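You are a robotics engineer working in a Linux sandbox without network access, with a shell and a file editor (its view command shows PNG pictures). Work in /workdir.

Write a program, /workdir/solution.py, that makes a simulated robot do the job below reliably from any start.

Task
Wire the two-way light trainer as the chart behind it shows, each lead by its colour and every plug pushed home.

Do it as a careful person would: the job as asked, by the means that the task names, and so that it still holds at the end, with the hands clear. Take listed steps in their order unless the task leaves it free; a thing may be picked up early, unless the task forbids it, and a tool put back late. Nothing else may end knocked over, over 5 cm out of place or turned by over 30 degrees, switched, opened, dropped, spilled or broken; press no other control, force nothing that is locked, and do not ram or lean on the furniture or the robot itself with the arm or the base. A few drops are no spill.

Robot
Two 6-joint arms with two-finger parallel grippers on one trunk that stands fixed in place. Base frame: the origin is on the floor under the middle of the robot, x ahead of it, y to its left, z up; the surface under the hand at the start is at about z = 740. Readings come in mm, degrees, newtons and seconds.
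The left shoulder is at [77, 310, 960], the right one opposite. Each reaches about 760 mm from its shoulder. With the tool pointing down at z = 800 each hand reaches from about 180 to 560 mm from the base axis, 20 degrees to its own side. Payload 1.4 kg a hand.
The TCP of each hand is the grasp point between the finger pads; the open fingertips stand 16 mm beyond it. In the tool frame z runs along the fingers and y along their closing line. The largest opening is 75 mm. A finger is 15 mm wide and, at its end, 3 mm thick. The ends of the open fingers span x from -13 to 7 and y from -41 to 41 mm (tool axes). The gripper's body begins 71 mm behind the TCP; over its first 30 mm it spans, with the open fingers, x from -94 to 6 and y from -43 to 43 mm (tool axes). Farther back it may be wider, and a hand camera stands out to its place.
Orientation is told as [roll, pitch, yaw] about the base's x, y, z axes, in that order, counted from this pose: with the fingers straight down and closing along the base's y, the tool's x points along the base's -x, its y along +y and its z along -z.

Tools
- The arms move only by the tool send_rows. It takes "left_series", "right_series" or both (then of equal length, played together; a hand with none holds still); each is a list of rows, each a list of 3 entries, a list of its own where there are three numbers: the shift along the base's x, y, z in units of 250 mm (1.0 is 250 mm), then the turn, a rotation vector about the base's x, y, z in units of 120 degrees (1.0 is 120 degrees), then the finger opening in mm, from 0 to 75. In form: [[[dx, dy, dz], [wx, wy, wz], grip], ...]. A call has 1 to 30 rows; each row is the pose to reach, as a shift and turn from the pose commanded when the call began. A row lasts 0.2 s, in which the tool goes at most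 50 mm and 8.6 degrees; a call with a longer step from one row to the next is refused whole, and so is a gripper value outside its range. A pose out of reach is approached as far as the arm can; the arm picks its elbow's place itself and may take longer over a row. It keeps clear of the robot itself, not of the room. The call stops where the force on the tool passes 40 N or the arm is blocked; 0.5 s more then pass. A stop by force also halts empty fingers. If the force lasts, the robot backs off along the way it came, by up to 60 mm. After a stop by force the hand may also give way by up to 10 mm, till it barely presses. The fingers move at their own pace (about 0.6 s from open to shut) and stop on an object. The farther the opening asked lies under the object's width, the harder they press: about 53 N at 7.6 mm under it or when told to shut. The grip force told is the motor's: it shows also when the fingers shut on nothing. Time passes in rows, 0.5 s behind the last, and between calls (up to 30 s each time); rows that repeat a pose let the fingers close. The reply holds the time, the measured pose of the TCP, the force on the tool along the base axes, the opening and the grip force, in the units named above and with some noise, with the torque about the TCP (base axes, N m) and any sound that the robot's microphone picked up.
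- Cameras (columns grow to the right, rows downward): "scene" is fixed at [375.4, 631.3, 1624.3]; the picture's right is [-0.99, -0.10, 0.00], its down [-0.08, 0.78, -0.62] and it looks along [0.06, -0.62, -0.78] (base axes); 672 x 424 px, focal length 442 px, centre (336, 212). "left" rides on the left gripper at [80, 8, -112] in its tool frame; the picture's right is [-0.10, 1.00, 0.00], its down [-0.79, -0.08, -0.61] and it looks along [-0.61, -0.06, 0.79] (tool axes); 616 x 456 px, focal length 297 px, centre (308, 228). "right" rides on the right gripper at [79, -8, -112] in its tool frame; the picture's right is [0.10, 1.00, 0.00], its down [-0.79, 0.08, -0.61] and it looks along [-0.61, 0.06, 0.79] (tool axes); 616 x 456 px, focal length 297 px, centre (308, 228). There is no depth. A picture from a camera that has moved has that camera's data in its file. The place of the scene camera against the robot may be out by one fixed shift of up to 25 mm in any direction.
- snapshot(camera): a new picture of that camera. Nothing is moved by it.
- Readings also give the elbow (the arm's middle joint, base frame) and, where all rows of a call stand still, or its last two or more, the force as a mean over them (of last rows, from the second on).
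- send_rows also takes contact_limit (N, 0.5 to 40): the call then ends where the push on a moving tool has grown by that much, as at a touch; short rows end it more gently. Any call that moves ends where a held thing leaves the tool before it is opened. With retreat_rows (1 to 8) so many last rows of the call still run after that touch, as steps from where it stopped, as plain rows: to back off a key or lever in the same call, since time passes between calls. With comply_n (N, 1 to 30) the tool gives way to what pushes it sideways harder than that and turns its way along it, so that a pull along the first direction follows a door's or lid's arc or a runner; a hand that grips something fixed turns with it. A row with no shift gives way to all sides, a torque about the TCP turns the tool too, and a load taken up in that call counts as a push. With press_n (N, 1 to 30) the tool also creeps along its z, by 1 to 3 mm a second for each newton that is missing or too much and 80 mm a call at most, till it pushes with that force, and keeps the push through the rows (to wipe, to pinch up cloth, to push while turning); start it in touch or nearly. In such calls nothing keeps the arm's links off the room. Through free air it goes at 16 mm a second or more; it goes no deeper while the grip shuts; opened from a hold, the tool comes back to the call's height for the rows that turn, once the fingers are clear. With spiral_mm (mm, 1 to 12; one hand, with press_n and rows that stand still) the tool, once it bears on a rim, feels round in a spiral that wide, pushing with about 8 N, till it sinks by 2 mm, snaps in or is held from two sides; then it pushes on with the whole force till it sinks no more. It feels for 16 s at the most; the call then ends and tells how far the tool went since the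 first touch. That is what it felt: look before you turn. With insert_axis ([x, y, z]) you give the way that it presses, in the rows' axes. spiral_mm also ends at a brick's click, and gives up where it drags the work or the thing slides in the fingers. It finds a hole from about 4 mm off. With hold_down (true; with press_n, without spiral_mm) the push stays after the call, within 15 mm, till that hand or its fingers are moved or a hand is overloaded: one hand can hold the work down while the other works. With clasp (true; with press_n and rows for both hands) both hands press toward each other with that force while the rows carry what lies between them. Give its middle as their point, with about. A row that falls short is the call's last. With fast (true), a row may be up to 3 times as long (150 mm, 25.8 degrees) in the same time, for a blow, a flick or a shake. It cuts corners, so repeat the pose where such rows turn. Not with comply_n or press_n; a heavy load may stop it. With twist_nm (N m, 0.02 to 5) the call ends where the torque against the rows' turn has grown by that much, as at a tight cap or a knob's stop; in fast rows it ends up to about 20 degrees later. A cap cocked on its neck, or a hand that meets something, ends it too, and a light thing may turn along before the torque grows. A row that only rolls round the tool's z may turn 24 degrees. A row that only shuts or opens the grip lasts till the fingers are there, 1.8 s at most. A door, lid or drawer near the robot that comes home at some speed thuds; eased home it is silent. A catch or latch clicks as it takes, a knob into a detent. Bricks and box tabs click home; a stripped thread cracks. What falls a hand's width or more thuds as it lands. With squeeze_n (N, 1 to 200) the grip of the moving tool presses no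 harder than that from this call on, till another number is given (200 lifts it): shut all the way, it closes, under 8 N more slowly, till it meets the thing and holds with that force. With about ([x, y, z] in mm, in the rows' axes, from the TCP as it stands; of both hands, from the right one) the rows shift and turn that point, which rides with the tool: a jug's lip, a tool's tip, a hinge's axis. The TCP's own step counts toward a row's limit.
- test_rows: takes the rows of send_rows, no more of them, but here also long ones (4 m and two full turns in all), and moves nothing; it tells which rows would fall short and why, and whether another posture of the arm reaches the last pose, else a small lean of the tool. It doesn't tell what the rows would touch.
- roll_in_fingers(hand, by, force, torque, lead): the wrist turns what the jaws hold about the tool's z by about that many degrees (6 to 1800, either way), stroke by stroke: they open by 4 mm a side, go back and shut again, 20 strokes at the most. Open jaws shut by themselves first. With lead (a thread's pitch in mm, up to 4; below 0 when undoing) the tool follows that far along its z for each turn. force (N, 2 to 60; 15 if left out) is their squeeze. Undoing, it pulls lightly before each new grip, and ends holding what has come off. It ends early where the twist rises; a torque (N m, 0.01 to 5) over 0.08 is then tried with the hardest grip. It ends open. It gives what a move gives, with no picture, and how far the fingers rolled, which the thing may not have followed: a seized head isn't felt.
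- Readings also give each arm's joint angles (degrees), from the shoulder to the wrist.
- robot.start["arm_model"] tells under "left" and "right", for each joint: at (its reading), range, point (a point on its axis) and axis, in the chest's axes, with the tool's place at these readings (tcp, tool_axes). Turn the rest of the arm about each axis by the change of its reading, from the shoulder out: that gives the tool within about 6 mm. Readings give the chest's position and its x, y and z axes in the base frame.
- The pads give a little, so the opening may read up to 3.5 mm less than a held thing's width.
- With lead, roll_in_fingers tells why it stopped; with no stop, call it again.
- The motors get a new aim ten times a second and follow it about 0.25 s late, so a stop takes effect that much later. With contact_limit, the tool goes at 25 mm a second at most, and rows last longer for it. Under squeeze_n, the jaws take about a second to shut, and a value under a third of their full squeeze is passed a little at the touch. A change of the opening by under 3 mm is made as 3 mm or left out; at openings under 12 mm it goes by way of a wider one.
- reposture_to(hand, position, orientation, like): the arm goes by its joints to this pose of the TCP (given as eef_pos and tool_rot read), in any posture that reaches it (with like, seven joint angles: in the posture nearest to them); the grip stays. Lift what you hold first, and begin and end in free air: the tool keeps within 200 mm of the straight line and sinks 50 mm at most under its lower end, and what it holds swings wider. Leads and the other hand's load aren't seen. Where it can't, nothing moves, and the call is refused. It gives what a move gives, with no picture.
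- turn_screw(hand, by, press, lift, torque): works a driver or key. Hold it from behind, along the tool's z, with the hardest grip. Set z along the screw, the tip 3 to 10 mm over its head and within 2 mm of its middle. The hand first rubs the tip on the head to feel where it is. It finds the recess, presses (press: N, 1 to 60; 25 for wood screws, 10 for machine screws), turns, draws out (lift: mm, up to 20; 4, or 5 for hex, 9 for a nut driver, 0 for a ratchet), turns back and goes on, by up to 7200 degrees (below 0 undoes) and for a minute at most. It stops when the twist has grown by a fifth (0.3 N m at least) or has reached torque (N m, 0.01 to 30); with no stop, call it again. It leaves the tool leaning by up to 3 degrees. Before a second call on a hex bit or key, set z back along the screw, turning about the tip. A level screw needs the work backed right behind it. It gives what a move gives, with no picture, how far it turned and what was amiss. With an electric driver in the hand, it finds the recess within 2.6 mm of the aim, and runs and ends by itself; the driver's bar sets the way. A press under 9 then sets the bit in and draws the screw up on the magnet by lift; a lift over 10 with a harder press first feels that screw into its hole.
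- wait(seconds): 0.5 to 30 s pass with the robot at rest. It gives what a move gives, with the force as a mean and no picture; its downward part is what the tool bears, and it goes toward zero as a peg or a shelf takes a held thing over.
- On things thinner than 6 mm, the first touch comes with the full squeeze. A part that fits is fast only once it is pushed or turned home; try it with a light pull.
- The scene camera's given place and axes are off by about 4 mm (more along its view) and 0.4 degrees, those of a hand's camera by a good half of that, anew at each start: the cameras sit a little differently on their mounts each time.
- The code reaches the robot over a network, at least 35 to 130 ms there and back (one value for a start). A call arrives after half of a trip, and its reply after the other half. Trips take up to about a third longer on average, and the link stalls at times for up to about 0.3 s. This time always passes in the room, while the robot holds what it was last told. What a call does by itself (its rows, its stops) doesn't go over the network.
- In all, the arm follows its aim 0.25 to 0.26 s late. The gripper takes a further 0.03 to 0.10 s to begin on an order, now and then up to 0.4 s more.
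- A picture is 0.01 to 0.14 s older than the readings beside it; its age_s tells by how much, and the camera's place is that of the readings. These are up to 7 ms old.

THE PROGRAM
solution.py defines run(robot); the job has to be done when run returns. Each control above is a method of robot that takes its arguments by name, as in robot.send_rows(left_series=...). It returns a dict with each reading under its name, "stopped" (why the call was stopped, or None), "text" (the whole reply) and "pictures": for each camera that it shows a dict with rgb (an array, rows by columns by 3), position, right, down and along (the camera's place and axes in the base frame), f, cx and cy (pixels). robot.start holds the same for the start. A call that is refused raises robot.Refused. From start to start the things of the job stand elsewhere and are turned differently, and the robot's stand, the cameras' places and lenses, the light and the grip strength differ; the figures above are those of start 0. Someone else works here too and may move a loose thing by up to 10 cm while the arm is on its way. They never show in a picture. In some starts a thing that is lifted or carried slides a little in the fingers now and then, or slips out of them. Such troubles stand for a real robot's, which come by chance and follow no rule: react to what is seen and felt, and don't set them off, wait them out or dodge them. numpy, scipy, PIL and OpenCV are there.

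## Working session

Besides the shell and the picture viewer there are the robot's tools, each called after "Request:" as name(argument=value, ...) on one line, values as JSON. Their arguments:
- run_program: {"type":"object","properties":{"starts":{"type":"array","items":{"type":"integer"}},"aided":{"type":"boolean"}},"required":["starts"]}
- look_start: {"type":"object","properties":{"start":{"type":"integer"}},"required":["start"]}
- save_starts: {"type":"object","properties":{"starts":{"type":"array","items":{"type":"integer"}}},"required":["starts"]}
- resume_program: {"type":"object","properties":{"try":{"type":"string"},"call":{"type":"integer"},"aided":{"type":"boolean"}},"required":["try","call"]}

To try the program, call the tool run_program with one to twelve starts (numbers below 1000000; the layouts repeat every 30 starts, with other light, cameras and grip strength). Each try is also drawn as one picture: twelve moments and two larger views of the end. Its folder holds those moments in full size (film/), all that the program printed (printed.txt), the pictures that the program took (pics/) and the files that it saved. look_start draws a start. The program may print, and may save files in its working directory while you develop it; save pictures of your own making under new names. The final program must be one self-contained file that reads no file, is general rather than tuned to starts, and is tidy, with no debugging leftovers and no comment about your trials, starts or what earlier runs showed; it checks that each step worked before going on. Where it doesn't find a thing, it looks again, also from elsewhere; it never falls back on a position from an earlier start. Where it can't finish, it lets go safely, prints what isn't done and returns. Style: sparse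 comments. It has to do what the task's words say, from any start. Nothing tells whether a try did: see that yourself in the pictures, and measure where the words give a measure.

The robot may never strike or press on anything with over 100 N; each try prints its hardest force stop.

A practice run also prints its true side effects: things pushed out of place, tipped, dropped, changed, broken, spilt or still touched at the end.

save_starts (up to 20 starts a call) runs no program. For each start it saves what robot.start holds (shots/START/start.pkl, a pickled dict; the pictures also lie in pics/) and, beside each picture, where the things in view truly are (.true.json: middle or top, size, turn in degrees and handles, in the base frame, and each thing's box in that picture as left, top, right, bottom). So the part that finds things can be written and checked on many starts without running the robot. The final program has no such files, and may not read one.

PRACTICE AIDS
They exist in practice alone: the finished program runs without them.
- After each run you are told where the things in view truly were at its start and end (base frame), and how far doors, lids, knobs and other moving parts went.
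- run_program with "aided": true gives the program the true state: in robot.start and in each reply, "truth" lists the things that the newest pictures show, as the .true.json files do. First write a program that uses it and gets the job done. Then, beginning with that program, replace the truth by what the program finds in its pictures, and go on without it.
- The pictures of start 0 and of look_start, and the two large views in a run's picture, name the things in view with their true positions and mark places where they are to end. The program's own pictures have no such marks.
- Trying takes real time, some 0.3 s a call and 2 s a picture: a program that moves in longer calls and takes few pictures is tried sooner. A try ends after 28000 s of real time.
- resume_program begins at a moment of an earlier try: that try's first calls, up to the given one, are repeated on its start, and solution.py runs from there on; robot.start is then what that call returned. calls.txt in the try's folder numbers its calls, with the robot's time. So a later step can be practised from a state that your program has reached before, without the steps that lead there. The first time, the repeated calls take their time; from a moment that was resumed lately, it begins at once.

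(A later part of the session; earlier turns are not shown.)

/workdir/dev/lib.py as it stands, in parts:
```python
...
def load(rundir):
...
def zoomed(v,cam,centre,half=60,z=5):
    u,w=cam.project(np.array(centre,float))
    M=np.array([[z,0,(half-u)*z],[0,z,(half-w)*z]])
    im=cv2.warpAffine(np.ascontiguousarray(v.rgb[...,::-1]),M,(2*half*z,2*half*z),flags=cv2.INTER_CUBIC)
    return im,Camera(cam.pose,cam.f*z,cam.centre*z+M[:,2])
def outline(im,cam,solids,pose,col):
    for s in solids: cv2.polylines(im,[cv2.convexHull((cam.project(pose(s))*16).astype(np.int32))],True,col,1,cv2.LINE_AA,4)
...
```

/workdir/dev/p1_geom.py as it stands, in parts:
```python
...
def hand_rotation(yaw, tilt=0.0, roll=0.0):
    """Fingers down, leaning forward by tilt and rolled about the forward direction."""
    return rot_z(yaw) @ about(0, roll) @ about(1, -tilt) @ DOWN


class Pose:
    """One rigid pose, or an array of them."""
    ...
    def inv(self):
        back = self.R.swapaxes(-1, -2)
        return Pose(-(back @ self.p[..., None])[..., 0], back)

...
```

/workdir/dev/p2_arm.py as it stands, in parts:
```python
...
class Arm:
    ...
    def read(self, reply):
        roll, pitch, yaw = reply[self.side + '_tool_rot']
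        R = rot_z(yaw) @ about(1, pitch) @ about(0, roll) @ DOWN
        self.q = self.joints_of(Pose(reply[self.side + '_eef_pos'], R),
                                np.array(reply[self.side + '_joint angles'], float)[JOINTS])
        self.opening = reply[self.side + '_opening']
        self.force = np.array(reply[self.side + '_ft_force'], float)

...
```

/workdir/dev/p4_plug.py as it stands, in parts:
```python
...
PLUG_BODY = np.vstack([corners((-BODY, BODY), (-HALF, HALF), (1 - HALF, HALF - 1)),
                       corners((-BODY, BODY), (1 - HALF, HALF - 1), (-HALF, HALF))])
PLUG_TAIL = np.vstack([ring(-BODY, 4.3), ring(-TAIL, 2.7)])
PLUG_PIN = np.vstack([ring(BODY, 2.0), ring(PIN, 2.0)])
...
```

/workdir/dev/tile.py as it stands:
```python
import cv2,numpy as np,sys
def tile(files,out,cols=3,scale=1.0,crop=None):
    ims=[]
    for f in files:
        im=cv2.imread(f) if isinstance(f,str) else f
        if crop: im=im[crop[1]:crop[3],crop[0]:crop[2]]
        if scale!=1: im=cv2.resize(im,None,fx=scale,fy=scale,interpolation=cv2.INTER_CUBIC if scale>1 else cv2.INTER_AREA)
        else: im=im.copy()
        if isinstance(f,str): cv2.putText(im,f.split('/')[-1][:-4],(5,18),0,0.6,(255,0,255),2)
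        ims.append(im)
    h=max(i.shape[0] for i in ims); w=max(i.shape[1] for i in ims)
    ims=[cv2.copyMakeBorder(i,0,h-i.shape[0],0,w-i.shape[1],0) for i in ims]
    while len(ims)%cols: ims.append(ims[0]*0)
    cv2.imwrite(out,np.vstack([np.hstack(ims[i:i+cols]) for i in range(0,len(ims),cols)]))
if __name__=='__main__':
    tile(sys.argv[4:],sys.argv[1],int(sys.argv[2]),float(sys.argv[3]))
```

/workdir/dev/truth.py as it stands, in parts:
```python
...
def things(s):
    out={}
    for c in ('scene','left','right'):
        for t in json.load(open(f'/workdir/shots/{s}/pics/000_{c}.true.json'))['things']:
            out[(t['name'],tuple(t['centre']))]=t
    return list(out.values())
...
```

```bash
cd /workdir/dev; cat xhead.py; cat x1*.py; cat x7*.py; cat lib.py
```

```text
class Job(Rig):
    def __init__(self, robot):
        super().__init__(robot)
        self.panel, self.calibration = Panel(), Calibration(self.arms)

    @property
    def trainer(self):
        return self.calibration.trainer

    def sight(self, view, hidden=()):
        guess = view.camera.seen_from(self.trainer)
        guesses = [guess]
        if sum(s[0] is view.arm for s in self.calibration.sightings) < 2:
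            guesses = [guess.at(Pose(guess.pose.p + [dx, 0, 0], rot([0, pitch, yaw]) @ guess.pose.R))
                       for dx in (-25, 0, 25) for pitch in (-2, 2) for yaw in (-5, 0, 5)]
        camera, matched, share, covariance = self.panel.locate(view, guesses, (70, 40) if len(guesses) > 1 else (16, 16), hidden)
        dbg('sight', view.n, view.arm.side, matched, int(100 * share), camera.pose(Calibration.AHEAD) - guess.pose(Calibration.AHEAD), rotvec(camera.pose.R @ guess.pose.R.T))
        if matched < 50 or share < 0.7:
            return None
        self.calibration.add(view, camera, covariance)
        return camera

    def reach(self, arm, pose, settle=1.0, **kw):
        q = arm.solve(pose)
        self.move(arm, q, settle=settle, **kw)
        t = arm.tool()
        dbg('reach', arm.side, settle, 't', self.reply['clock'], 'dq', np.round(arm.q - q, 2).tolist(), 'dp', t.p - pose.p, 'dR', rotvec(t.R @ pose.R.T), 'F', arm.force, 'o', arm.opening)
        return q


def truth_of(view, colour):
    return [(np.array(t['centre']) - 8 * rot_z(t['yaw'] + 90)[:, 0], wrap(t['yaw'] + 90)) for t in view.truth['things'] if t['name'] == colour + ' plug'] if isinstance(view.truth, dict) else \
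           [(np.array(t['centre']) - 8 * rot_z(t['yaw'] + 90)[:, 0], wrap(t['yaw'] + 90)) for t in view.truth if t['name'] == colour + ' plug']



def resumed(robot, start, rundir, place):
    now = robot.start
    robot.start = pickle.load(open(f'/workdir/shots/{start}/start.pkl', 'rb'))
    job = Job(robot)
    for tag, e, k in pickle.load(open(f'/workdir/runs/{rundir}/log.pkl', 'rb')):
        if tag == 'snap':
            a = job.arms[SIDES.index(e['side'])]
            a.errors, a.mount_shift = e['errors'], e['shift']
    job.calibration.place = np.array(place)
    job.reply = robot.wait(seconds=0.5)
    for a in job.arms:
        a.read(job.reply); a.cmd = a.q.copy(); a.aim = a.fk(a.q); a.grip = 0 if a.opening < 14 else a.opening
    return job


def plugs_true(view, colour):
    return [(t['centre'], t['yaw'], t['tilt']) for t in view.truth if t['name'] == colour + ' plug']


def run(robot):
    try:
        experiment(robot)
    finally:
        pickle.dump(LOG, open('log.pkl', 'wb'))


class Job(Rig):
    def __init__(self, robot):
        super().__init__(robot)
        self.panel, self.calibration = Panel(), Calibration(self.arms)

    @property
    def trainer(self):
        return self.calibration.trainer

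    def sight(self, view, hidden=()):
        guess = view.camera.seen_from(self.trainer)
        guesses = [guess]
        if sum(s[0] is view.arm for s in self.calibration.sightings) < 2:
            guesses = [guess.at(Pose(guess.pose.p + [dx, 0, 0], rot([0, pitch, yaw]) @ guess.pose.R))
                       for dx in (-25, 0, 25) for pitch in (-2, 2) for yaw in (-5, 0, 5)]
        camera, matched, share, covariance = self.panel.locate(view, guesses, (70, 40) if len(guesses) > 1 else (16, 16), hidden)
        dbg('sight', view.n, view.arm.side, matched, int(100 * share), camera.pose(Calibration.AHEAD) - guess.pose(Calibration.AHEAD), rotvec(camera.pose.R @ guess.pose.R.T))
        if matched < 50 or share < 0.7:
            return None
        self.calibration.add(view, camera, covariance)
        return camera

    def reach(self, arm, pose, settle=1.0, **kw):
        q = arm.solve(pose)
        self.move(arm, q, settle=settle, **kw)
        t = arm.tool()
        dbg('reach', arm.side, settle, 't', self.reply['clock'], 'dq', np.round(arm.q - q, 2).tolist(), 'dp', t.p - pose.p, 'dR', rotvec(t.R @ pose.R.T), 'F', arm.force, 'o', arm.opening)
        return q


def truth_of(view, colour):
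    return [(np.array(t['centre']) - 8 * rot_z(t['yaw'] + 90)[:, 0], wrap(t['yaw'] + 90)) for t in view.truth['things'] if t['name'] == colour + ' plug'] if isinstance(view.truth, dict) else \
           [(np.array(t['centre']) - 8 * rot_z(t['yaw'] + 90)[:, 0], wrap(t['yaw'] + 90)) for t in view.truth if t['name'] == colour + ' plug']


def experiment(robot):
    job = Job(robot)
    p = robot.start['pictures']['scene']
    T = min(yellow_labels(p['rgb'], stated_camera(p)), key=lambda f: f[0])[1]
    job.calibration.place = np.r_[T.p, T.yaw]
    left, right = job.arms
    job.move(right, right.solve(Pose([260, -420, 1000], hand_rotation(-20))))
    arm = left
    views = [View(arm, robot.start['pictures'][arm.side])]
    poses = [(-130, 170, 90, -10, 10, 0), (-150, 60, 60, 10, 25, 10), (-120, 260, 110, -45, 15, -10), (-140, 120, 130, -5, 0, -12), (-90, 100, 40, 0, 25, 0)]
    for x, y, z, yaw, tilt, roll in poses:
        job.reach(arm, job.trainer @ Pose([x, y, z], hand_rotation(yaw, tilt, roll)), settle=0)
        views.append(job.look(arm))
        shift = fingertip_shift(arm, views)
        dbg('shift', shift)
        if shift is not None:
            arm.mount_shift = shift
        job.sight(views[-1])
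        dbg(job.calibration.place, arm.errors)
    rng = np.random.default_rng(0)
    for i in range(18):
        job.reach(arm, Pose([rng.uniform(300, 420), rng.uniform(50, 300), rng.uniform(860, 900)], hand_rotation(rng.uniform(-60, 20), 25)), settle=(1.0, 1.6, 2.4)[i % 3])
    plug = lying(404.5, 243, -93)
    for height in (110, 45):
        job.reach(arm, plug @ Pose([-8 - 0.3 * height, 0, 11.5 + height], hand_rotation(0, 25)))
        arm.grip = 30
        view = job.look(arm)
        found = TableScan(view.rgb, view.camera, view.free, job.trainer).plugs('grey', plug.p, 70)
        dbg('found', [(round(s, 2), np.round(f.p, 1).tolist(), round(f.yaw, 1)) for s, f in found], 'truth', [(np.round(a, 1).tolist(), b) for a, b in truth_of(view, 'grey')])
        if found:
            plug = min((f for s, f in found), key=lambda f: norm(f.p - plug.p))
        else:
            plug = lying(*min(truth_of(view, 'grey'), key=lambda t: norm(t[0] - plug.p))[0][:2], min(truth_of(view, 'grey'), key=lambda t: norm(t[0] - plug.p))[1])
    for height in (12, 3):
        job.reach(arm, plug @ Pose([-8, 0, 11.5 + height], hand_rotation(0, 25)))
        job.look(arm)
    for height in (1, -1, -3, -5, -7):
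        job.reach(arm, plug @ Pose([-8, 0, 11.5 + height], hand_rotation(0, 25)), settle=0)
        dbg('   z', arm.tool().p, job.reply[arm.side + '_eef_pos'])
    job.look(arm)
    job.grip(arm, 0)
    dbg('grip', job.reply['text'])
    job.look(arm)
    job.reach(arm, plug @ Pose([-8, 0, 60], hand_rotation(0, 25)), settle=0)
    job.look(arm)
    job.reach(arm, plug @ Pose([-60, -60, 110], hand_rotation(30, 25)), settle=0)
    job.look(arm)
    robot.snapshot(camera='scene')
    for x in (-100, -62):
        job.reach(arm, job.trainer @ Pose([x, SOCKET_Y[5], 11.5], hand_rotation(0, 25)))
        view = job.look(arm)
        job.sight(view)
    job.reach(arm, job.trainer @ Pose([-48, SOCKET_Y[5], 11.5], hand_rotation(0, 25)))
    view = job.look(arm)
    job.sight(view)
    dbg(job.calibration.place, arm.errors, view.truth)
    robot.snapshot(camera='scene')
    pickle.dump((job.calibration.place, job.calibration.sightings, job.arms), open('state.pkl', 'wb'))


def run(robot):
    try:
        experiment(robot)
    finally:
        pickle.dump(LOG, open('log.pkl', 'wb'))


def experiment(robot):
    job = resumed(robot, 0, '007_start0', [464.7, -77.2, 780.0, -0.9])
    arm = job.arms[0]
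    arm.cmd = arm.q + [0, .55, -.38, .25, -.17, 0]; arm.aim = arm.fk(arm.cmd)
    S = np.abs(STICTION)
    K = np.array([80, 80, 80, 12, 11, 11.0])
    def where():
        t = job.trainer.inv() @ arm.tool()
        return t.p - [-40.5, 28.6, 11.3]
    def goal(p):
        return arm.solve(job.trainer @ Pose(np.array(p) + [-40.5, 28.6, 11.3], hand_rotation(0, 25)), arm.q)
    def nudge(p, F=0):
        q = goal(p); d = q - arm.q
        T, J = arm.fk(q, True); f = job.trainer.R[:, 0] * F
        job.move(arm, q + 0.8 * S * np.clip(d / 0.15, -1, 1) + np.degrees(J.T @ np.r_[f * 1e-3 * 180 / np.pi, np.cross([0, 0, -0.011], f)] / K))
        LOG.append(('nudge', dict(q=q, d=d, got=arm.q.copy(), cmd=arm.cmd.copy(), F=F, p=p), {}))
        return where()
    for dy, dz in ((2, 0), (3, 0), (4.5, 0), (-3, 0), (-4.5, 0), (0, 2), (0, 3), (0, 4.5), (0, -3), (0, -4.5), (7, 0)):
        out = [nudge([x, dy, dz]) for x in (-9, -6, -3, 0, 3)]
        out += [nudge([4, dy, dz], 3)]
        dbg(dy, dz, '|', *out, plugs_true(job.look(arm), 'grey')[1:])
        nudge([-1, dy, dz]); nudge([-10, dy, dz])
import json,sys,os
PARTS=[p for p in sorted(os.listdir('/workdir/dev')) if p[0]=='p' and p[1].isdigit() and p.endswith('.py')]
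for _p in PARTS: exec(compile(open('/workdir/dev/'+_p).read(),'/workdir/dev/'+_p,'exec'))
np.set_printoptions(precision=1,suppress=True,linewidth=170)
def load(rundir):
    s=int(rundir.split('start')[1]); 
    pk=f'/workdir/runs/{rundir}/start.pkl'
    st=pickle.load(open(pk if os.path.exists(pk) else f'/workdir/shots/{s}/start.pkl','rb'))
    views=[]
    for tag,e,k in pickle.load(open(f'/workdir/runs/{rundir}/log.pkl','rb')):
        if tag=='snap':
            a=Arm(st,e['side']); a.errors=e['errors']; a.mount_shift=e['shift']; a.opening=e['opening']; a.q=e['q']
            v=View(a,{**e['picture'],'rgb':cv2.imdecode(e['picture']['rgb'],1)}); v.truth=e['truth']; v.n=e['n']; v.entry=e; views.append(v)
    return st,views
def zoomed(v,cam,centre,half=60,z=5):
    u,w=cam.project(np.array(centre,float))
    M=np.array([[z,0,(half-u)*z],[0,z,(half-w)*z]])
    im=cv2.warpAffine(np.ascontiguousarray(v.rgb[...,::-1]),M,(2*half*z,2*half*z),flags=cv2.INTER_CUBIC)
    return im,Camera(cam.pose,cam.f*z,cam.centre*z+M[:,2])
def outline(im,cam,solids,pose,col):
    for s in solids: cv2.polylines(im,[cv2.convexHull((cam.project(pose(s))*16).astype(np.int32))],True,col,1,cv2.LINE_AA,4)
from tile import tile
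```

```bash
cd /workdir; ls runs; ls runs/013_start0 runs/011_start0 runs/010_start0; cat dev/x6.py; cat runs/012_start0/dbg.txt | cut -c1-260 | head -60; cat dev/tile.py; cat dev/truth.py; python3 - <<'E'
import pickle
T=pickle.load(open('/workdir/dev/trainers.pkl','rb'))
print(T)
E
```

```text
002_start1
004_start0
005_start0
005_start1
005_start2
006_start0
007_start0
008_start0
009_start0
010_start0
011_start0
012_start0
013_start0
runs/010_start0:
calls.txt
dbg.txt
film
film.png
log.pkl
pics
printed.txt
solution.py

runs/011_start0:
calls.txt
dbg.txt
film
film.png
log.pkl
pics
printed.txt
solution.py

runs/013_start0:
calls.txt
dbg.txt
film
film.png
log.pkl
pics
printed.txt
solution.py


def experiment(robot):
    job = resumed(robot, 0, '007_start0', [464.7, -77.2, 780.0, -0.9])
    arm = job.arms[0]
    arm.cmd = arm.q + [0, .55, -.38, .25, -.17, 0]; arm.aim = arm.fk(arm.cmd)
    S = np.abs(STICTION)
    def state(tag, look=True):
        t = job.trainer.inv() @ arm.tool()
        T, J = arm.fk(arm.q, True)
        F = np.array(job.reply.get('left_mean force', arm.force))
        tau = -J.T @ np.r_[F * 1e-3 * 180 / np.pi, job.reply['left_ft_torque']]
        LOG.append(('K', dict(dq=arm.cmd - arm.q, tau=tau, q=arm.q.copy()), {}))
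        dbg(tag, job.reply['clock'], t.p, rotvec(t.R @ DOWN), 'F', F, job.reply['left_ft_torque'], 'dq', arm.cmd - arm.q, 'tau', tau, plugs_true(job.look(arm), 'grey')[1:] if look else '',
            [l for l in job.reply['text'].split('\n') if not l.startswith(('left_', 'right_', 'chest', 'clock', 'left j', 'right j'))])
    def goal(x):
        return arm.solve(job.trainer @ Pose([x, 28.5, 11.2], hand_rotation(0, 25)), arm.q)
    def nudge(q):
        d = q - arm.q
        job.play({arm: [arm.fk(q + 0.8 * S * np.clip(d / 0.15, -1, 1))]})
    for x in (-47, -44, -41, -38, -35):
        nudge(goal(x))
        state('nudge %d' % x, x > -39)
    K = np.array([80, 80, 80, 12, 11, 11.0])
    def cmd(F, lead, turn=(0, 0, 0), side=(0, 0, 0)):
        x = (job.trainer.inv() @ arm.tool()).p[0]
        q = arm.solve(job.trainer @ Pose([min(x + lead, -28 + 0.25 * F), 28.7, 11.4], hand_rotation(0, 25)), arm.q)
        T, J = arm.fk(q, True)
        f = job.trainer.R @ (np.array([F, 0, 0]) + side)
        w = np.r_[f * 1e-3 * 180 / np.pi, np.cross([0, 0, -0.011], f) + turn]
        return q + np.degrees(J.T @ w / K)
    def push(F, lead=2, **kw):
        job.play({arm: (lambda p: p + p[-1:] * 2)(job.route(arm, [cmd(F, lead, **kw)]))})
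        state('push %d %s' % (F, kw))
    for F in (4, 7, 10, 14, 20):
        push(F)
    for turn in ((0, .3, 0), (0, -.3, 0), (0, 0, .3), (0, 0, -.3)):
        push(20, turn=turn)
    for F in (26, 31, 36, 20, 8, 0):
        push(F)
    for F in (-3, -5, -7, -9, -11, -14):
        push(F, 0)
        if (job.trainer.inv() @ arm.tool()).p[0] < -45: break
nudge -47 104.3 [-46.6, 27.9, 13.4] [0.0, -25.2, 0.1] F [-1.8, 1.1, -0.1] [0.0, -0.03, -0.03] dq [-0.4, 0.9, -0.5, 0.2, -0.6, -0.5] tau [-0.3, -0.4, -0.7, -0.5, 0.1, 0.1]  []
nudge -44 105.2 [-41.6, 27.3, 13.2] [-0.1, -25.1, 0.1] F [-2.0, 2.3, -0.7] [-0.01, -0.01, -0.01] dq [-0.2, 0.4, 0.3, -0.6, -0.4, -0.4] tau [0.1, -0.8, -1.2, -0.7, -0.0, 0.1]  []
nudge -41 106.0 [-40.9, 28.5, 11.5] [-0.1, -25.1, 0.1] F [0.1, -0.5, 1.2] [0.04, 0.01, 0.02] dq [-0.3, 0.8, 0.5, -0.4, -0.1, -0.5] tau [-0.1, 0.6, 0.4, 0.1, -0.0, -0.0]  []
nudge -38 106.8 [-39.6, 29.2, 11.2] [0.3, -24.6, 0.0] F [-2.7, 1.3, -0.7] [-0.03, 0.02, 0.01] dq [-0.4, 0.6, -0.5, -0.2, -0.1, -0.6] tau [-0.4, -0.8, -1.1, -0.7, 0.2, 0.0] [([449.0, -43.0, 780.0], -91.0, 90)] []
nudge -35 107.8 [-37.4, 29.1, 11.4] [0.3, -24.4, -0.3] F [-1.6, 0.2, -0.9] [0.03, 0.03, 0.0] dq [-0.4, 0.6, -0.4, -1.5, 0.3, -0.4] tau [-0.5, -0.7, -0.7, -0.4, 0.2, 0.0] [([451.0, -43.0, 780.0], -91.0, 90)] []
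push 4 {} 109.2 [-35.0, 29.2, 11.4] [0.3, -25.0, 0.1] F [-3.2, -1.1, 1.4] [0.0, 0.02, 0.0] dq [-1.0, -0.6, -0.3, -3.8, 2.3, -0.1] tau [-1.5, 0.4, -0.1, -0.3, 0.5, -0.0] [([452.0, -43.0, 780.0], -91.0, 90)] []
push 7 {} 110.5 [-33.6, 29.9, 11.4] [0.3, -25.2, 0.3] F [-6.7, -0.2, -1.3] [0.05, 0.09, -0.01] dq [-1.8, -0.4, -1.6, -5.9, 3.9, -0.3] tau [-2.4, -1.5, -2.0, -1.2, 0.8, 0.0] [([453.0, -43.0, 780.0], -91.0, 90)] []
push 10 {} 111.9 [-28.7, 30.3, 11.2] [-0.0, -25.8, 0.8] F [-7.9, -0.6, -3.0] [0.05, 0.15, -0.07] dq [-2.2, -0.6, -2.5, -7.5, 5.6, -0.4] tau [-3.0, -2.5, -2.7, -1.5, 1.1, 0.1] [([457.0, -43.0, 780.0], -90.0, 91)] []
push 14 {} 113.3 [-26.2, 30.9, 11.5] [0.3, -25.8, 0.6] F [-14.7, 2.8, -1.9] [0.0, 0.14, 0.0] dq [-3.4, -0.7, -3.7, -11.0, 7.7, -0.4] tau [-4.0, -3.1, -4.7, -3.1, 1.4, 0.1] [([458.0, -43.0, 780.0], -91.0, 90)] []
push 20 {} 114.9 [-21.4, 31.9, 12.0] [0.4, -25.9, 0.8] F [-16.9, -0.6, -4.1] [0.09, 0.36, 0.01] dq [-4.7, -1.4, -4.2, -16.5, 11.2, -0.4] tau [-6.0, -4.2, -5.2, -3.3, 2.2, 0.0] [([461.0, -43.0, 780.0], -91.0, 90)] []
push 20 {'turn': (0, 0.3, 0)} 116.2 [-21.4, 31.8, 12.2] [0.1, -25.2, 0.8] F [-17.6, 1.9, -2.4] [-0.01, 0.23, 0.0] dq [-4.5, -1.3, -3.9, -15.9, 10.9, -0.4] tau [-5.3, -3.6, -5.3, -3.6, 1.9, 0.1] [([461.0, -43.0, 780.0], -91.0, 90)] []
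push 20 {'turn': (0, -0.3, 0)} 117.6 [-19.7, 31.9, 12.4] [0.0, -25.4, 1.0] F [-17.8, 1.8, -4.2] [0.03, 0.35, -0.07] dq [-4.4, -1.7, -4.0, -17.8, 12.9, -0.4] tau [-5.4, -4.6, -5.9, -3.8, 2.1, 0.2] [([462.0, -43.0, 780.0], -91.0, 90)] ['heard: snap']
push 20 {'turn': (0, 0, 0.3)} 119.0 [-19.7, 31.5, 12.3] [-0.2, -25.3, 1.7] F [-16.4, -0.6, -1.6] [-0.01, 0.32, -0.08] dq [-4.6, -1.5, -3.9, -16.7, 12.4, 0.3] tau [-5.9, -2.9, -4.3, -3.0, 2.2, 0.1] [([462.0, -43.0, 780.0], -90.0, 90)] []
push 20 {'turn': (0, 0, -0.3)} 120.3 [-19.8, 32.0, 12.4] [0.1, -25.3, -0.0] F [-16.4, 0.4, -1.7] [0.0, 0.3, 0.01] dq [-4.2, -1.6, -3.7, -16.9, 11.5, -0.9] tau [-5.4, -3.0, -4.6, -3.2, 2.0, -0.0] [([462.0, -43.0, 780.0], -91.0, 90)] []
push 26 {} 121.9 [-17.1, 32.9, 12.6] [0.1, -25.7, 0.8] F [-24.9, 2.7, -1.8] [-0.04, 0.16, 0.09] dq [-5.8, -2.0, -5.1, -21.7, 15.2, -0.2] tau [-7.3, -4.2, -6.9, -4.9, 2.5, 0.0] [([463.0, -43.0, 780.0], -91.0, 90)] []
STOPPED 123.8 stopped in row 3 (left hand): the arm was blocked; the commanded pose is now the measured one
push 31 {} 123.8 [-24.8, 29.9, 12.2] [-1.3, -23.1, 0.5] F [-29.0, 1.5, -2.9] [-0.03, 0.14, -0.03] dq [0.0, 0.0, 0.0, 0.0, 0.0, 0.0] tau [-9.4, -5.1, -7.9, -5.5, 3.2, 0.1] [([463.0, -43.0, 780.0], -90.0, 88)] ['stops so far: 1', 'stopped in row 3 (left hand): t
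STOPPED 126.2 stopped in row 9 (left hand): the force on the tool passed its limit at 40 N (the readings are from after the stop); the commanded pose is now the measured one
push 36 {} 126.2 [-24.2, 30.1, 12.5] [-2.6, -21.6, 1.0] F [-40.1, 5.6, 2.4] [-0.03, -0.11, -0.01] dq [0.0, 0.0, 0.0, 0.0, 0.0, 0.0] tau [-11.6, -4.2, -9.8, -7.8, 3.7, 0.2] [([463.0, -43.0, 780.0], -90.0, 88)] ['stops so far: 2, the hardest at 40 N', 'stopped i
push 20 {} 128.2 [-18.3, 32.1, 11.5] [0.2, -25.0, 0.6] F [-23.9, 3.4, 2.6] [-0.07, 0.22, 0.06] dq [-4.2, -2.2, -2.6, -17.7, 12.1, -0.0] tau [-6.8, -2.0, -5.6, -4.6, 2.3, 0.1] [([463.0, -43.0, 780.0], -91.0, 90)] ['stops so far: 2, the hardest at 40 N']
push 8 {} 129.9 [-22.4, 29.8, 10.8] [0.8, -25.3, 0.1] F [-7.2, -1.7, 2.1] [-0.05, 0.24, 0.04] dq [-1.8, -1.6, 0.1, -7.8, 4.1, 0.0] tau [-3.1, 0.3, -0.8, -1.0, 1.1, -0.1] [([463.0, -43.0, 780.0], -90.0, 91)] ['stops so far: 2, the hardest at 40 N']
push 0 {} 131.5 [-25.7, 28.1, 9.9] [0.8, -25.5, -0.2] F [-0.6, -1.2, 1.2] [-0.05, 0.18, 0.02] dq [-0.2, -0.8, 1.2, -0.5, -0.9, 0.1] tau [-0.6, 0.5, 0.4, 0.1, 0.3, -0.1] [([463.0, -43.0, 780.0], -90.0, 92)] ['stops so far: 2, the hardest at 40 N']
push -3 {} 132.9 [-27.4, 26.8, 9.9] [0.7, -25.5, -0.4] F [1.8, -2.4, 3.9] [-0.03, 0.08, 0.03] dq [0.4, -0.6, 1.7, 2.1, -2.7, 0.2] tau [-0.3, 2.4, 2.0, 0.8, 0.1, -0.1] [([463.0, -43.0, 779.0], -90.0, 92)] ['stops so far: 2, the hardest at 40 N']
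push -5 {} 134.3 [-28.5, 26.5, 9.9] [0.5, -25.8, -0.5] F [4.5, -2.4, 3.0] [0.0, 0.15, -0.02] dq [0.8, -0.0, 1.3, 4.6, -4.0, 0.3] tau [0.6, 2.2, 2.3, 1.2, -0.2, -0.1] [([463.0, -43.0, 779.0], -90.0, 92)] ['stops so far: 2, the hardest at 40 N']
push -7 {} 135.6 [-30.0, 26.5, 9.3] [0.4, -25.8, -0.6] F [5.8, -1.8, 2.8] [-0.03, 0.15, -0.04] dq [1.2, 0.4, 1.1, 6.7, -5.1, 0.3] tau [1.3, 2.2, 2.5, 1.3, -0.4, -0.0] [([463.0, -43.0, 779.0], -90.0, 92)] ['stops so far: 2, the hardest at 40 N']
push -9 {} 137.0 [-31.3, 26.6, 9.1] [0.2, -25.9, -0.6] F [8.3, -2.5, 2.6] [-0.01, 0.15, -0.04] dq [1.7, 0.8, 0.7, 8.9, -6.3, 0.3] tau [1.9, 2.5, 3.1, 1.8, -0.6, -0.1] [([463.0, -43.0, 779.0], -90.0, 92)] ['stops so far: 2, the hardest at 40 N']
push -11 {} 138.4 [-31.9, 26.5, 8.9] [0.1, -25.9, -0.8] F [10.5, -2.6, 1.7] [-0.01, 0.24, -0.07] dq [2.2, 0.9, 1.2, 10.7, -7.5, 0.5] tau [2.6, 2.2, 3.3, 2.1, -0.7, -0.0] [([463.0, -43.0, 779.0], -90.0, 92)] ['stops so far: 2, the hardest at 40 N']
push -14 {} 139.8 [-33.1, 25.9, 8.8] [0.1, -25.8, -0.8] F [12.7, -1.7, 1.8] [-0.02, 0.16, -0.08] dq [2.8, 1.1, 1.9, 13.0, -9.3, 0.4] tau [3.7, 2.5, 3.7, 2.4, -1.1, 0.0] [([463.0, -43.0, 779.0], -90.0, 92)] ['stops so far: 2, the hardest at 40 N']
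import cv2,numpy as np,sys
def tile(files,out,cols=3,scale=1.0,crop=None):
    ims=[]
    for f in files:
        im=cv2.imread(f) if isinstance(f,str) else f
        if crop: im=im[crop[1]:crop[3],crop[0]:crop[2]]
        if scale!=1: im=cv2.resize(im,None,fx=scale,fy=scale,interpolation=cv2.INTER_CUBIC if scale>1 else cv2.INTER_AREA)
        else: im=im.copy()
        if isinstance(f,str): cv2.putText(im,f.split('/')[-1][:-4],(5,18),0,0.6,(255,0,255),2)
        ims.append(im)
    h=max(i.shape[0] for i in ims); w=max(i.shape[1] for i in ims)
    ims=[cv2.copyMakeBorder(i,0,h-i.shape[0],0,w-i.shape[1],0) for i in ims]
    while len(ims)%cols: ims.append(ims[0]*0)
    cv2.imwrite(out,np.vstack([np.hstack(ims[i:i+cols]) for i in range(0,len(ims),cols)]))
if __name__=='__main__':
    tile(sys.argv[4:],sys.argv[1],int(sys.argv[2]),float(sys.argv[3]))
import json,glob,numpy as np
def things(s):
    out={}
    for c in ('scene','left','right'):
        for t in json.load(open(f'/workdir/shots/{s}/pics/000_{c}.true.json'))['things']:
            out[(t['name'],tuple(t['centre']))]=t
    return list(out.values())
if __name__=='__main__':
    names=set()
    for s in range(32):
        T=things(s); names|={t['name'] for t in T}
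        print(s,' | '.join(f"{t['name'][:3]} {t['centre'][0]:.0f},{t['centre'][1]:.0f},{t['centre'][2]:.0f} y{t['yaw']:.0f} t{t['tilt']}" for t in sorted(T,key=lambda t:t['name']) if 'plug' in t['name']))
    print(names)
{0: (array([482.01592534, -81.74926812, 780.        ]), np.float64(0.5797498822212219)), 1: (array([ 514.34250349, -164.01904744,  780.        ]), np.float64(-0.41159057617187494)), 2: (array([527.34100238,  12.96236621, 780.        ]), np.float64(-0.09349822998046875)), 3: (array([559.91030637, -77.96599039, 780.        ]), np.float64(-0.34117126464843744)), 4: (array([ 468.6375966 , -167.43189156,  780.        ]), np.float64(-0.34751129150390625)), 5: (array([437.66197013, -10.66909242, 780.        ]), np.float64(-4.024131774902344)), 6: (array([468.47178743, -59.01727104, 780.        ]), np.float64(-0.10520172119140625)), 7: (array([477.15990554,  88.63377649, 780.        ]), np.float64(0.16109657287597653)), 8: (array([490.43838575, -86.44296994, 780.        ]), np.float64(0.6353511214256284)), 9: (array([ 523.27516964, -196.92012634,  780.        ]), np.float64(0.16127197444438934)), 10: (array([485.90427886,  19.91155011, 780.        ]), np.float64(0.4951799213886261)), 11: (array([519.43787269, -73.03863842, 780.        ]), np.float64(-0.8257293701171876)), 12: (array([ 495.86906109, -104.9095068 ,  780.        ]), np.float64(0.22995218634605405)), 13: (array([542.45670956,  -2.81610336, 780.        ]), np.float64(1.1144577264785767)), 14: (array([525.74580088,  -3.74079703, 780.        ]), np.float64(-0.09034729003906249)), 15: (array([530.11856183, -48.69170233, 780.        ]), np.float64(-2.2042236328125)), 16: (array([484.41697234, -60.58613153, 780.        ]), np.float64(0.21065497398376462)), 17: (array([ 392.45873028, -414.23652492,  780.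        ]), np.float64(-44.947479248046875)), 18: (array([ 522.51270747, -126.92900866,  780.        ]), np.float64(-0.1569976806640625)), 19: (array([484.45887272, -92.91367656, 780.        ]), np.float64(-0.5634613037109376)), 20: (array([504.34827639, -77.09707315, 780.        ]), np.float64(-0.75360107421875)), 21: (array([480.16670878,  13.49683416, 780.        ]), np.float64(-0.3590774536132811)), 22: (array([ 527.25640838, -122.76919674,  780.        ]), np.float64(0.3471425175666809)), 23: (array([490.98217225, -80.78532116, 780.        ]), np.float64(0.5804877877235413)), 24: (array([483.21155636,  56.46420701, 780.        ]), np.float64(0.1524852216243744)), 25: (array([488.72700134,  94.7332076 , 780.        ]), np.float64(-0.5556869506835938)), 26: (array([ 523.07947809, -119.7314689 ,  780.        ]), np.float64(0.3331800699234009)), 27: (array([ 556.33744821, -104.40223619,  780.        ]), np.float64(-0.6285858154296873)), 28: (array([511.60064466, -63.65935185, 780.        ]), np.float64(-0.098663330078125)), 29: (array([488.52951187,  -8.46664452, 780.        ]), np.float64(-0.12514495849609375))}
```

View /workdir/start0/pics/000_scene.png

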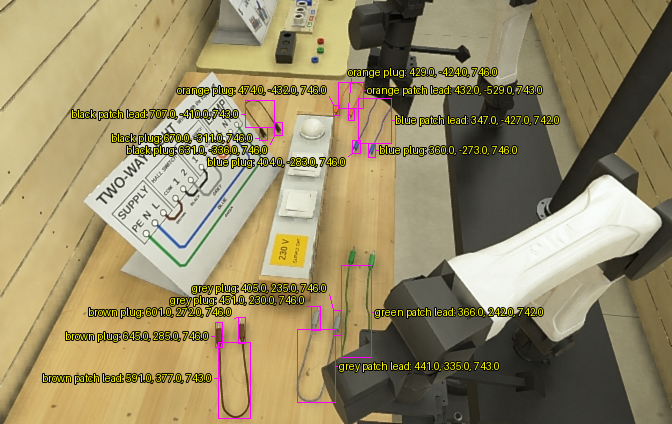

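```bash
cd /workdir/dev; python3 tile.py t.png 3 0.8 $(for s in 1 2 3 5 7 9 13 17 25; do echo ../shots/$s/pics/000_scene.png; done); python3 - <<'E'
import sys; sys.path.insert(0,'.')
from truth import *
import pickle
T=pickle.load(open('trainers.pkl','rb'))
for s in range(30):
    p,yaw=T[s]; c,sn=np.cos(np.radians(yaw)),np.sin(np.radians(yaw))
    out=[]
    for t in sorted(things(s),key=lambda t:t['name']):
        if 'plug' in t['name']:
            d=np.array(t['centre'][:2])-p[:2]; x,y=c*d[0]+sn*d[1],-sn*d[0]+c*d[1]
            out.append(f"{t['name'][:3]}{x:.0f},{y:.0f},{(t['yaw']+90-yaw+180)%360-180:.0f}")
    print(s,p[:2].round(),' '.join(out))
E
```

```text
0 [482. -82.] bla146,-256,122 bla186,-231,122 blu-124,-190,76 blu-80,-200,76 bro167,365,-73 bro123,353,-73 gre-28,312,-98 gre-74,318,-98 ora-56,-342,78 ora-12,-350,78
1 [ 514. -164.] bla51,-378,112 bla93,-360,112 blu-115,-168,104 blu-71,-156,104 bro111,351,-101 bro66,360,-101 gre16,317,-114 gre-26,336,-114 ora-11,-312,106 ora33,-299,106
2 [527.  13.] bla132,-351,81 bla177,-359,81 blu-158,-233,103 blu-113,-223,103 bro193,300,-99 gre-95,151,-74 gre-29,244,-79 gre-74,235,-79 ora-38,-410,104 ora6,-399,104
3 [560. -78.] bla15,-338,79 bla60,-346,79 blu-191,-148,85 blu-145,-152,85 gre-117,158,-104 gre-163,163,-105 gre-3,261,-88 gre-47,262,-87 ora-75,-386,86 ora-29,-389,86
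4 [ 469. -167.] bla134,-345,92 bla180,-343,92 blu-92,-128,61 blu-52,-151,61 bro104,339,-69 bro62,323,-77 gre-18,246,-112 gre-63,263,-108 ora-57,-371,104 ora-12,-360,104
5 [438. -11.] bla105,-331,109 bla149,-316,109 blu-40,-191,75 blu5,-203,75 bro61,319,-53 gre-15,157,-83 gre-49,223,-88 gre-96,223,-88 ora14,-357,121 ora54,-333,121
6 [468. -59.] bla153,-341,107 bla197,-328,107 blu-72,-72,80 blu-26,-80,80 bro133,331,-94 bro87,334,-94 gre2,281,-59 gre-41,262,-59 ora-55,-233,90 ora-9,-233,90
7 [477.  89.] bla22,-425,98 bla67,-418,98 blu-90,-298,75 blu-45,-312,74 bro164,266,-102 bro119,275,-102 gre5,252,-83 gre-40,247,-83 ora-106,-386,78 ora-61,-397,79
8 [490. -86.] bla148,-272,86 bla194,-275,86 blu-114,-38,109 blu-70,-23,109 gre-58,186,-90 gre-104,188,-85 gre-74,273,-76 gre-120,254,-71 ora-78,-222,54 ora-40,-248,54
9 [ 523. -197.] bla59,-265,55 bla96,-291,55 blu-115,7,108 blu-71,21,108 bro85,431,-81 bro47,440,-76 gre-5,429,-104 gre-43,427,-100 ora-109,-287,98 ora-63,-280,98
10 [486.  20.] bla60,-414,111 bla103,-398,111 blu-132,-221,58 blu-93,-245,58 gre-57,96,-67 gre-99,78,-69 gre-31,241,-52 gre-68,223,-52 ora-55,-368,86 ora-9,-373,86
11 [519. -73.] bla132,-298,78 bla177,-307,78 blu-81,-142,94 blu-35,-139,94 bro124,299,-111 bro82,315,-111 gre-15,354,-55 gre-52,328,-55 ora-95,-290,90 ora-50,-291,88
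12 [ 496. -105.] bla89,-379,108 bla133,-366,108 blu-120,-189,101 blu-75,-181,101 bro20,291,-82 gre-72,185,-56 gre-39,316,-114 gre-81,336,-116 ora-80,-333,53 ora-44,-361,53
13 [542.  -3.] bla122,-300,98 bla167,-292,98 blu-120,-254,91 blu-104,-176,110 bro95,392,-66 bro53,373,-66 gre-126,316,-96 gre-172,321,-96 ora-75,-291,107 ora-30,-283,104
14 [526.  -4.] bla118,-347,78 bla163,-357,78 blu-95,-267,124 blu-56,-242,124 bro129,341,-109 bro86,355,-109 gre81,291,-82 gre35,284,-82 ora-34,-336,115 ora8,-315,114
15 [530. -49.] bla55,-285,104 bla100,-275,104 blu-108,-132,84 blu-63,-136,84 bro139,398,-59 bro100,375,-60 gre-33,302,-106 gre-78,311,-102 ora-30,-349,108 ora14,-334,108
16 [484. -61.] bla83,-362,69 bla125,-378,69 blu-101,-147,80 blu-56,-155,80 bro82,330,-76 bro38,319,-76 gre-78,254,-104 gre-122,266,-104 ora-74,-345,105 ora-30,-334,105
17 [ 392. -414.] bla50,-307,87 bla97,-310,87 blu-101,-71,88 blu-56,-72,88 bro109,314,-87 bro63,312,-87 gre4,328,-56 gre-35,302,-56 ora-33,-313,83 ora13,-318,83
18 [ 523. -127.] bla35,-332,98 bla80,-326,98 blu-68,-36,57 blu-29,-61,57 bro97,324,-81 bro51,317,-81 gre-20,327,-71 gre-64,313,-71 ora-60,-266,60 ora-20,-289,60
19 [484. -93.] bla72,-290,122 blu-117,-14,73 blu-74,-28,73 bro71,369,-102 bro26,379,-102 gre-69,222,-115 gre-77,317,-91 gre-123,319,-91 ora-62,-281,83 ora-16,-286,83
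20 [504. -77.] bla72,-353,79 bla117,-362,79 blu-115,-129,85 blu-70,-134,85 bro114,295,-79 bro69,286,-79 gre-106,223,-87 gre-152,221,-87 ora-64,-357,77 ora-20,-367,77
21 [480.  13.] bla38,-334,97 bla84,-328,97 blu-126,-54,121 blu-87,-30,121 bro75,367,-67 bro32,347,-63 gre-24,372,-103 gre-71,377,-101 ora-67,-280,89 ora-21,-281,89
22 [ 527. -123.] bla45,-322,97 bla90,-316,97 blu-119,-175,115 blu-77,-155,115 bro105,378,-65 bro64,358,-65 gre-1,304,-63 gre-45,294,-58 ora-41,-317,76 ora3,-328,76
23 [491. -81.] bla115,-315,66 bla157,-334,66 blu-87,-220,73 blu-43,-234,73 bro70,351,-91 bro24,351,-91 gre-102,121,-72 gre-82,280,-102 ora-37,-296,96 ora9,-291,96
24 [483.  56.] bla24,-376,91 bla70,-375,91 blu-144,-64,90 blu-98,-64,90 bro152,312,-88 bro106,310,-88 gre38,291,-106 gre-6,305,-106 ora-73,-276,116 ora-63,-262,127
25 [489.  95.] bla161,-233,113 bla203,-216,113 blu-139,-37,78 blu-94,-47,78 bro71,338,-105 bro27,351,-105 gre-40,79,-113 gre-39,361,-70 gre-83,345,-70 ora3,-267,93
26 [ 523. -120.] bla78,-342,61 bla119,-364,61 blu-93,-88,88 blu-47,-89,88 bro108,352,-72 bro66,346,-69 gre-2,299,-108 gre-46,313,-108 ora-62,-227,107 ora-18,-214,107
27 [ 556. -104.] bla90,-215,115 bla132,-195,115 blu-168,5,84 blu-122,0,84 bro143,394,-87 bro97,392,-87 gre-141,154,-89 gre-96,382,-56 ora-86,-277,125 ora-49,-249,126
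28 [512. -64.] bla84,-409,100 bla129,-400,100 blu-158,-244,61 blu-118,-266,61 bro148,218,-121 bro109,242,-121 gre-21,263,-111 gre-64,279,-111 ora-39,-369,87 ora7,-371,87
29 [489.  -8.] bla37,-320,77 bla82,-330,77 blu-106,-151,91 blu-56,-153,89 bro59,397,-100 bro13,404,-100 gre-126,289,-88 gre-195,298,-95 ora-118,-218,86 ora-72,-210,88
```

View /workdir/dev/t.png

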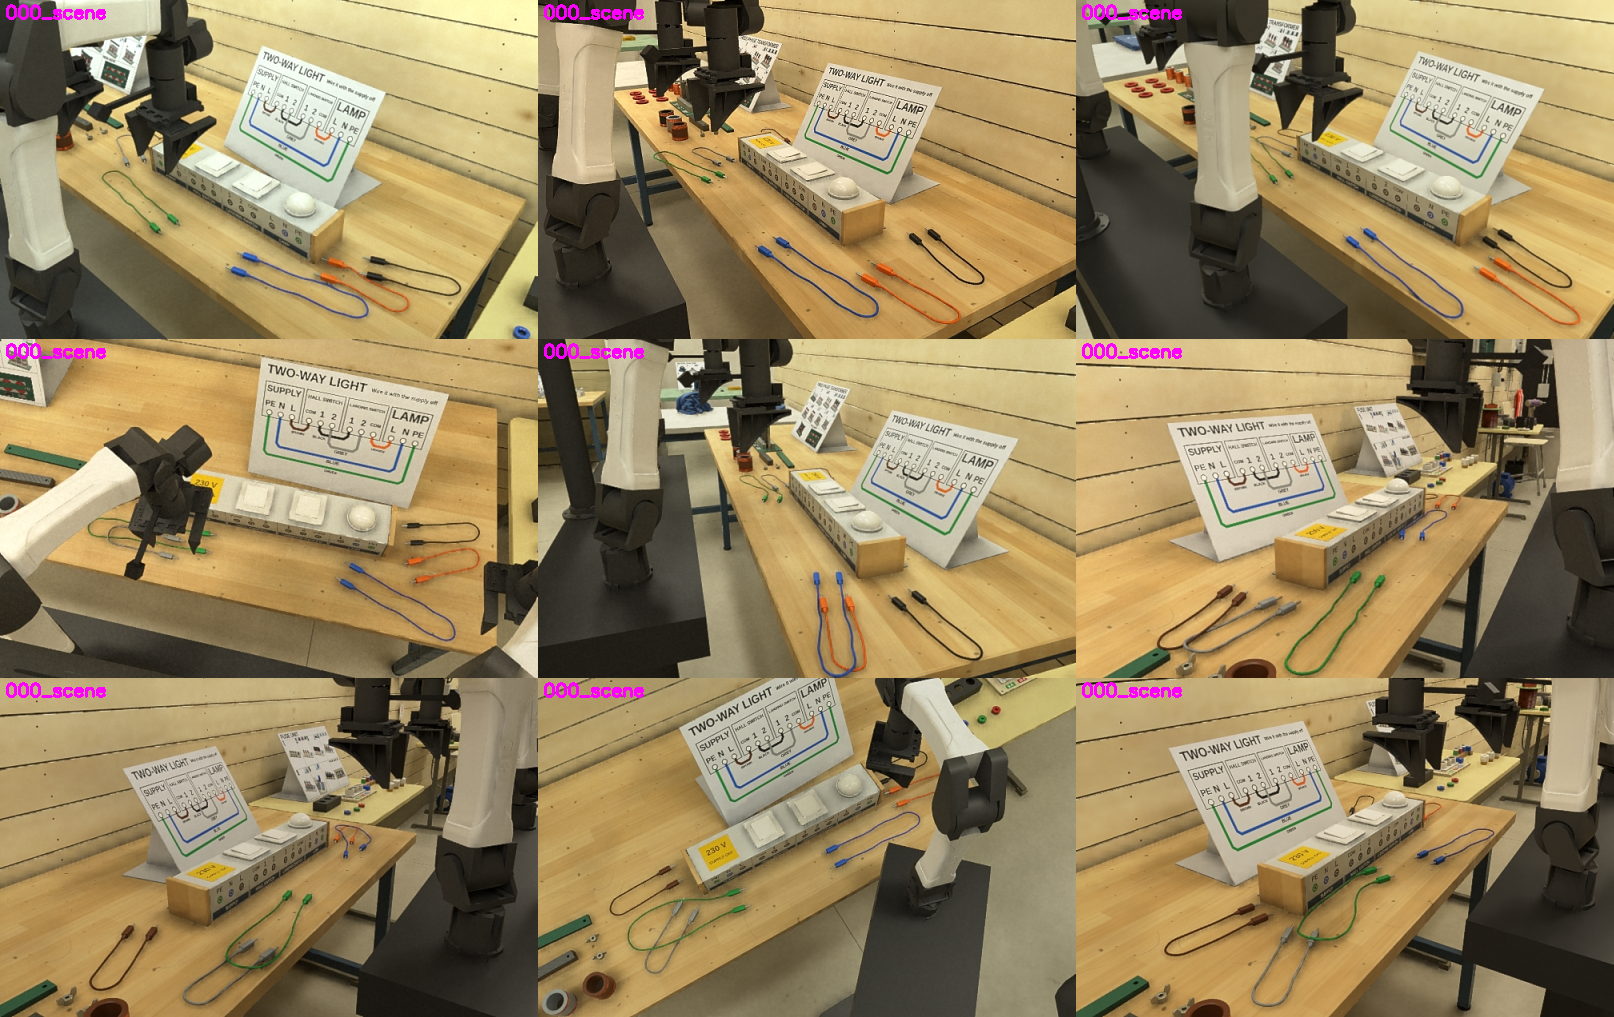

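```bash
cd /workdir/dev; cat > t_hand.py <<'E'
exec(open('lib.py').read())
st,views=load('007_start0')
print(len(views),[ (v.n,v.opening) for v in views])
ims=[]
for v in views[5:]:
    im,cam=zoomed(v,v.in_hand,[5,0,10],half=70,z=3)
    cv2.putText(im,str(v.n),(5,20),0,0.7,(255,0,255),2)
    if v.opening<14:
        H=Pose([-8,0,11.5],hand_rotation(0,25)).inv()
        outline(im,cam,[PLUG_BODY,PLUG_PIN,PLUG_TAIL],H,(0,0,255))
    ims.append(im)
tile(ims,'t.png',4)
a=views[0].arm; print(a.wrist,a.drop,a.links,a.shoulder,a.base,a.limits)
E
python3 t_hand.py
```

```text
16 [(1, 74.9), (2, 74.9), (3, 74.9), (4, 74.9), (5, 74.9), (6, 74.9), (7, 30.2), (8, 30.2), (9, 30.2), (10, 30.2), (11, 11.2), (12, 11.2), (13, 11.2), (14, 11.2), (15, 11.2), (16, 11.2)]
[ -43.9   -0.  -166.3] 74.05995202882036 [[263.9  -0. ]
 [ 60.1 245. ]] [40.9 20. ] [ 60.1 300.  919.1] [[-148.  173.]
 [ -88.  118.]
 [   2.  175.]
 [ -88.   88.]
 [   2.  178.]
 [-118.  118.]]
```

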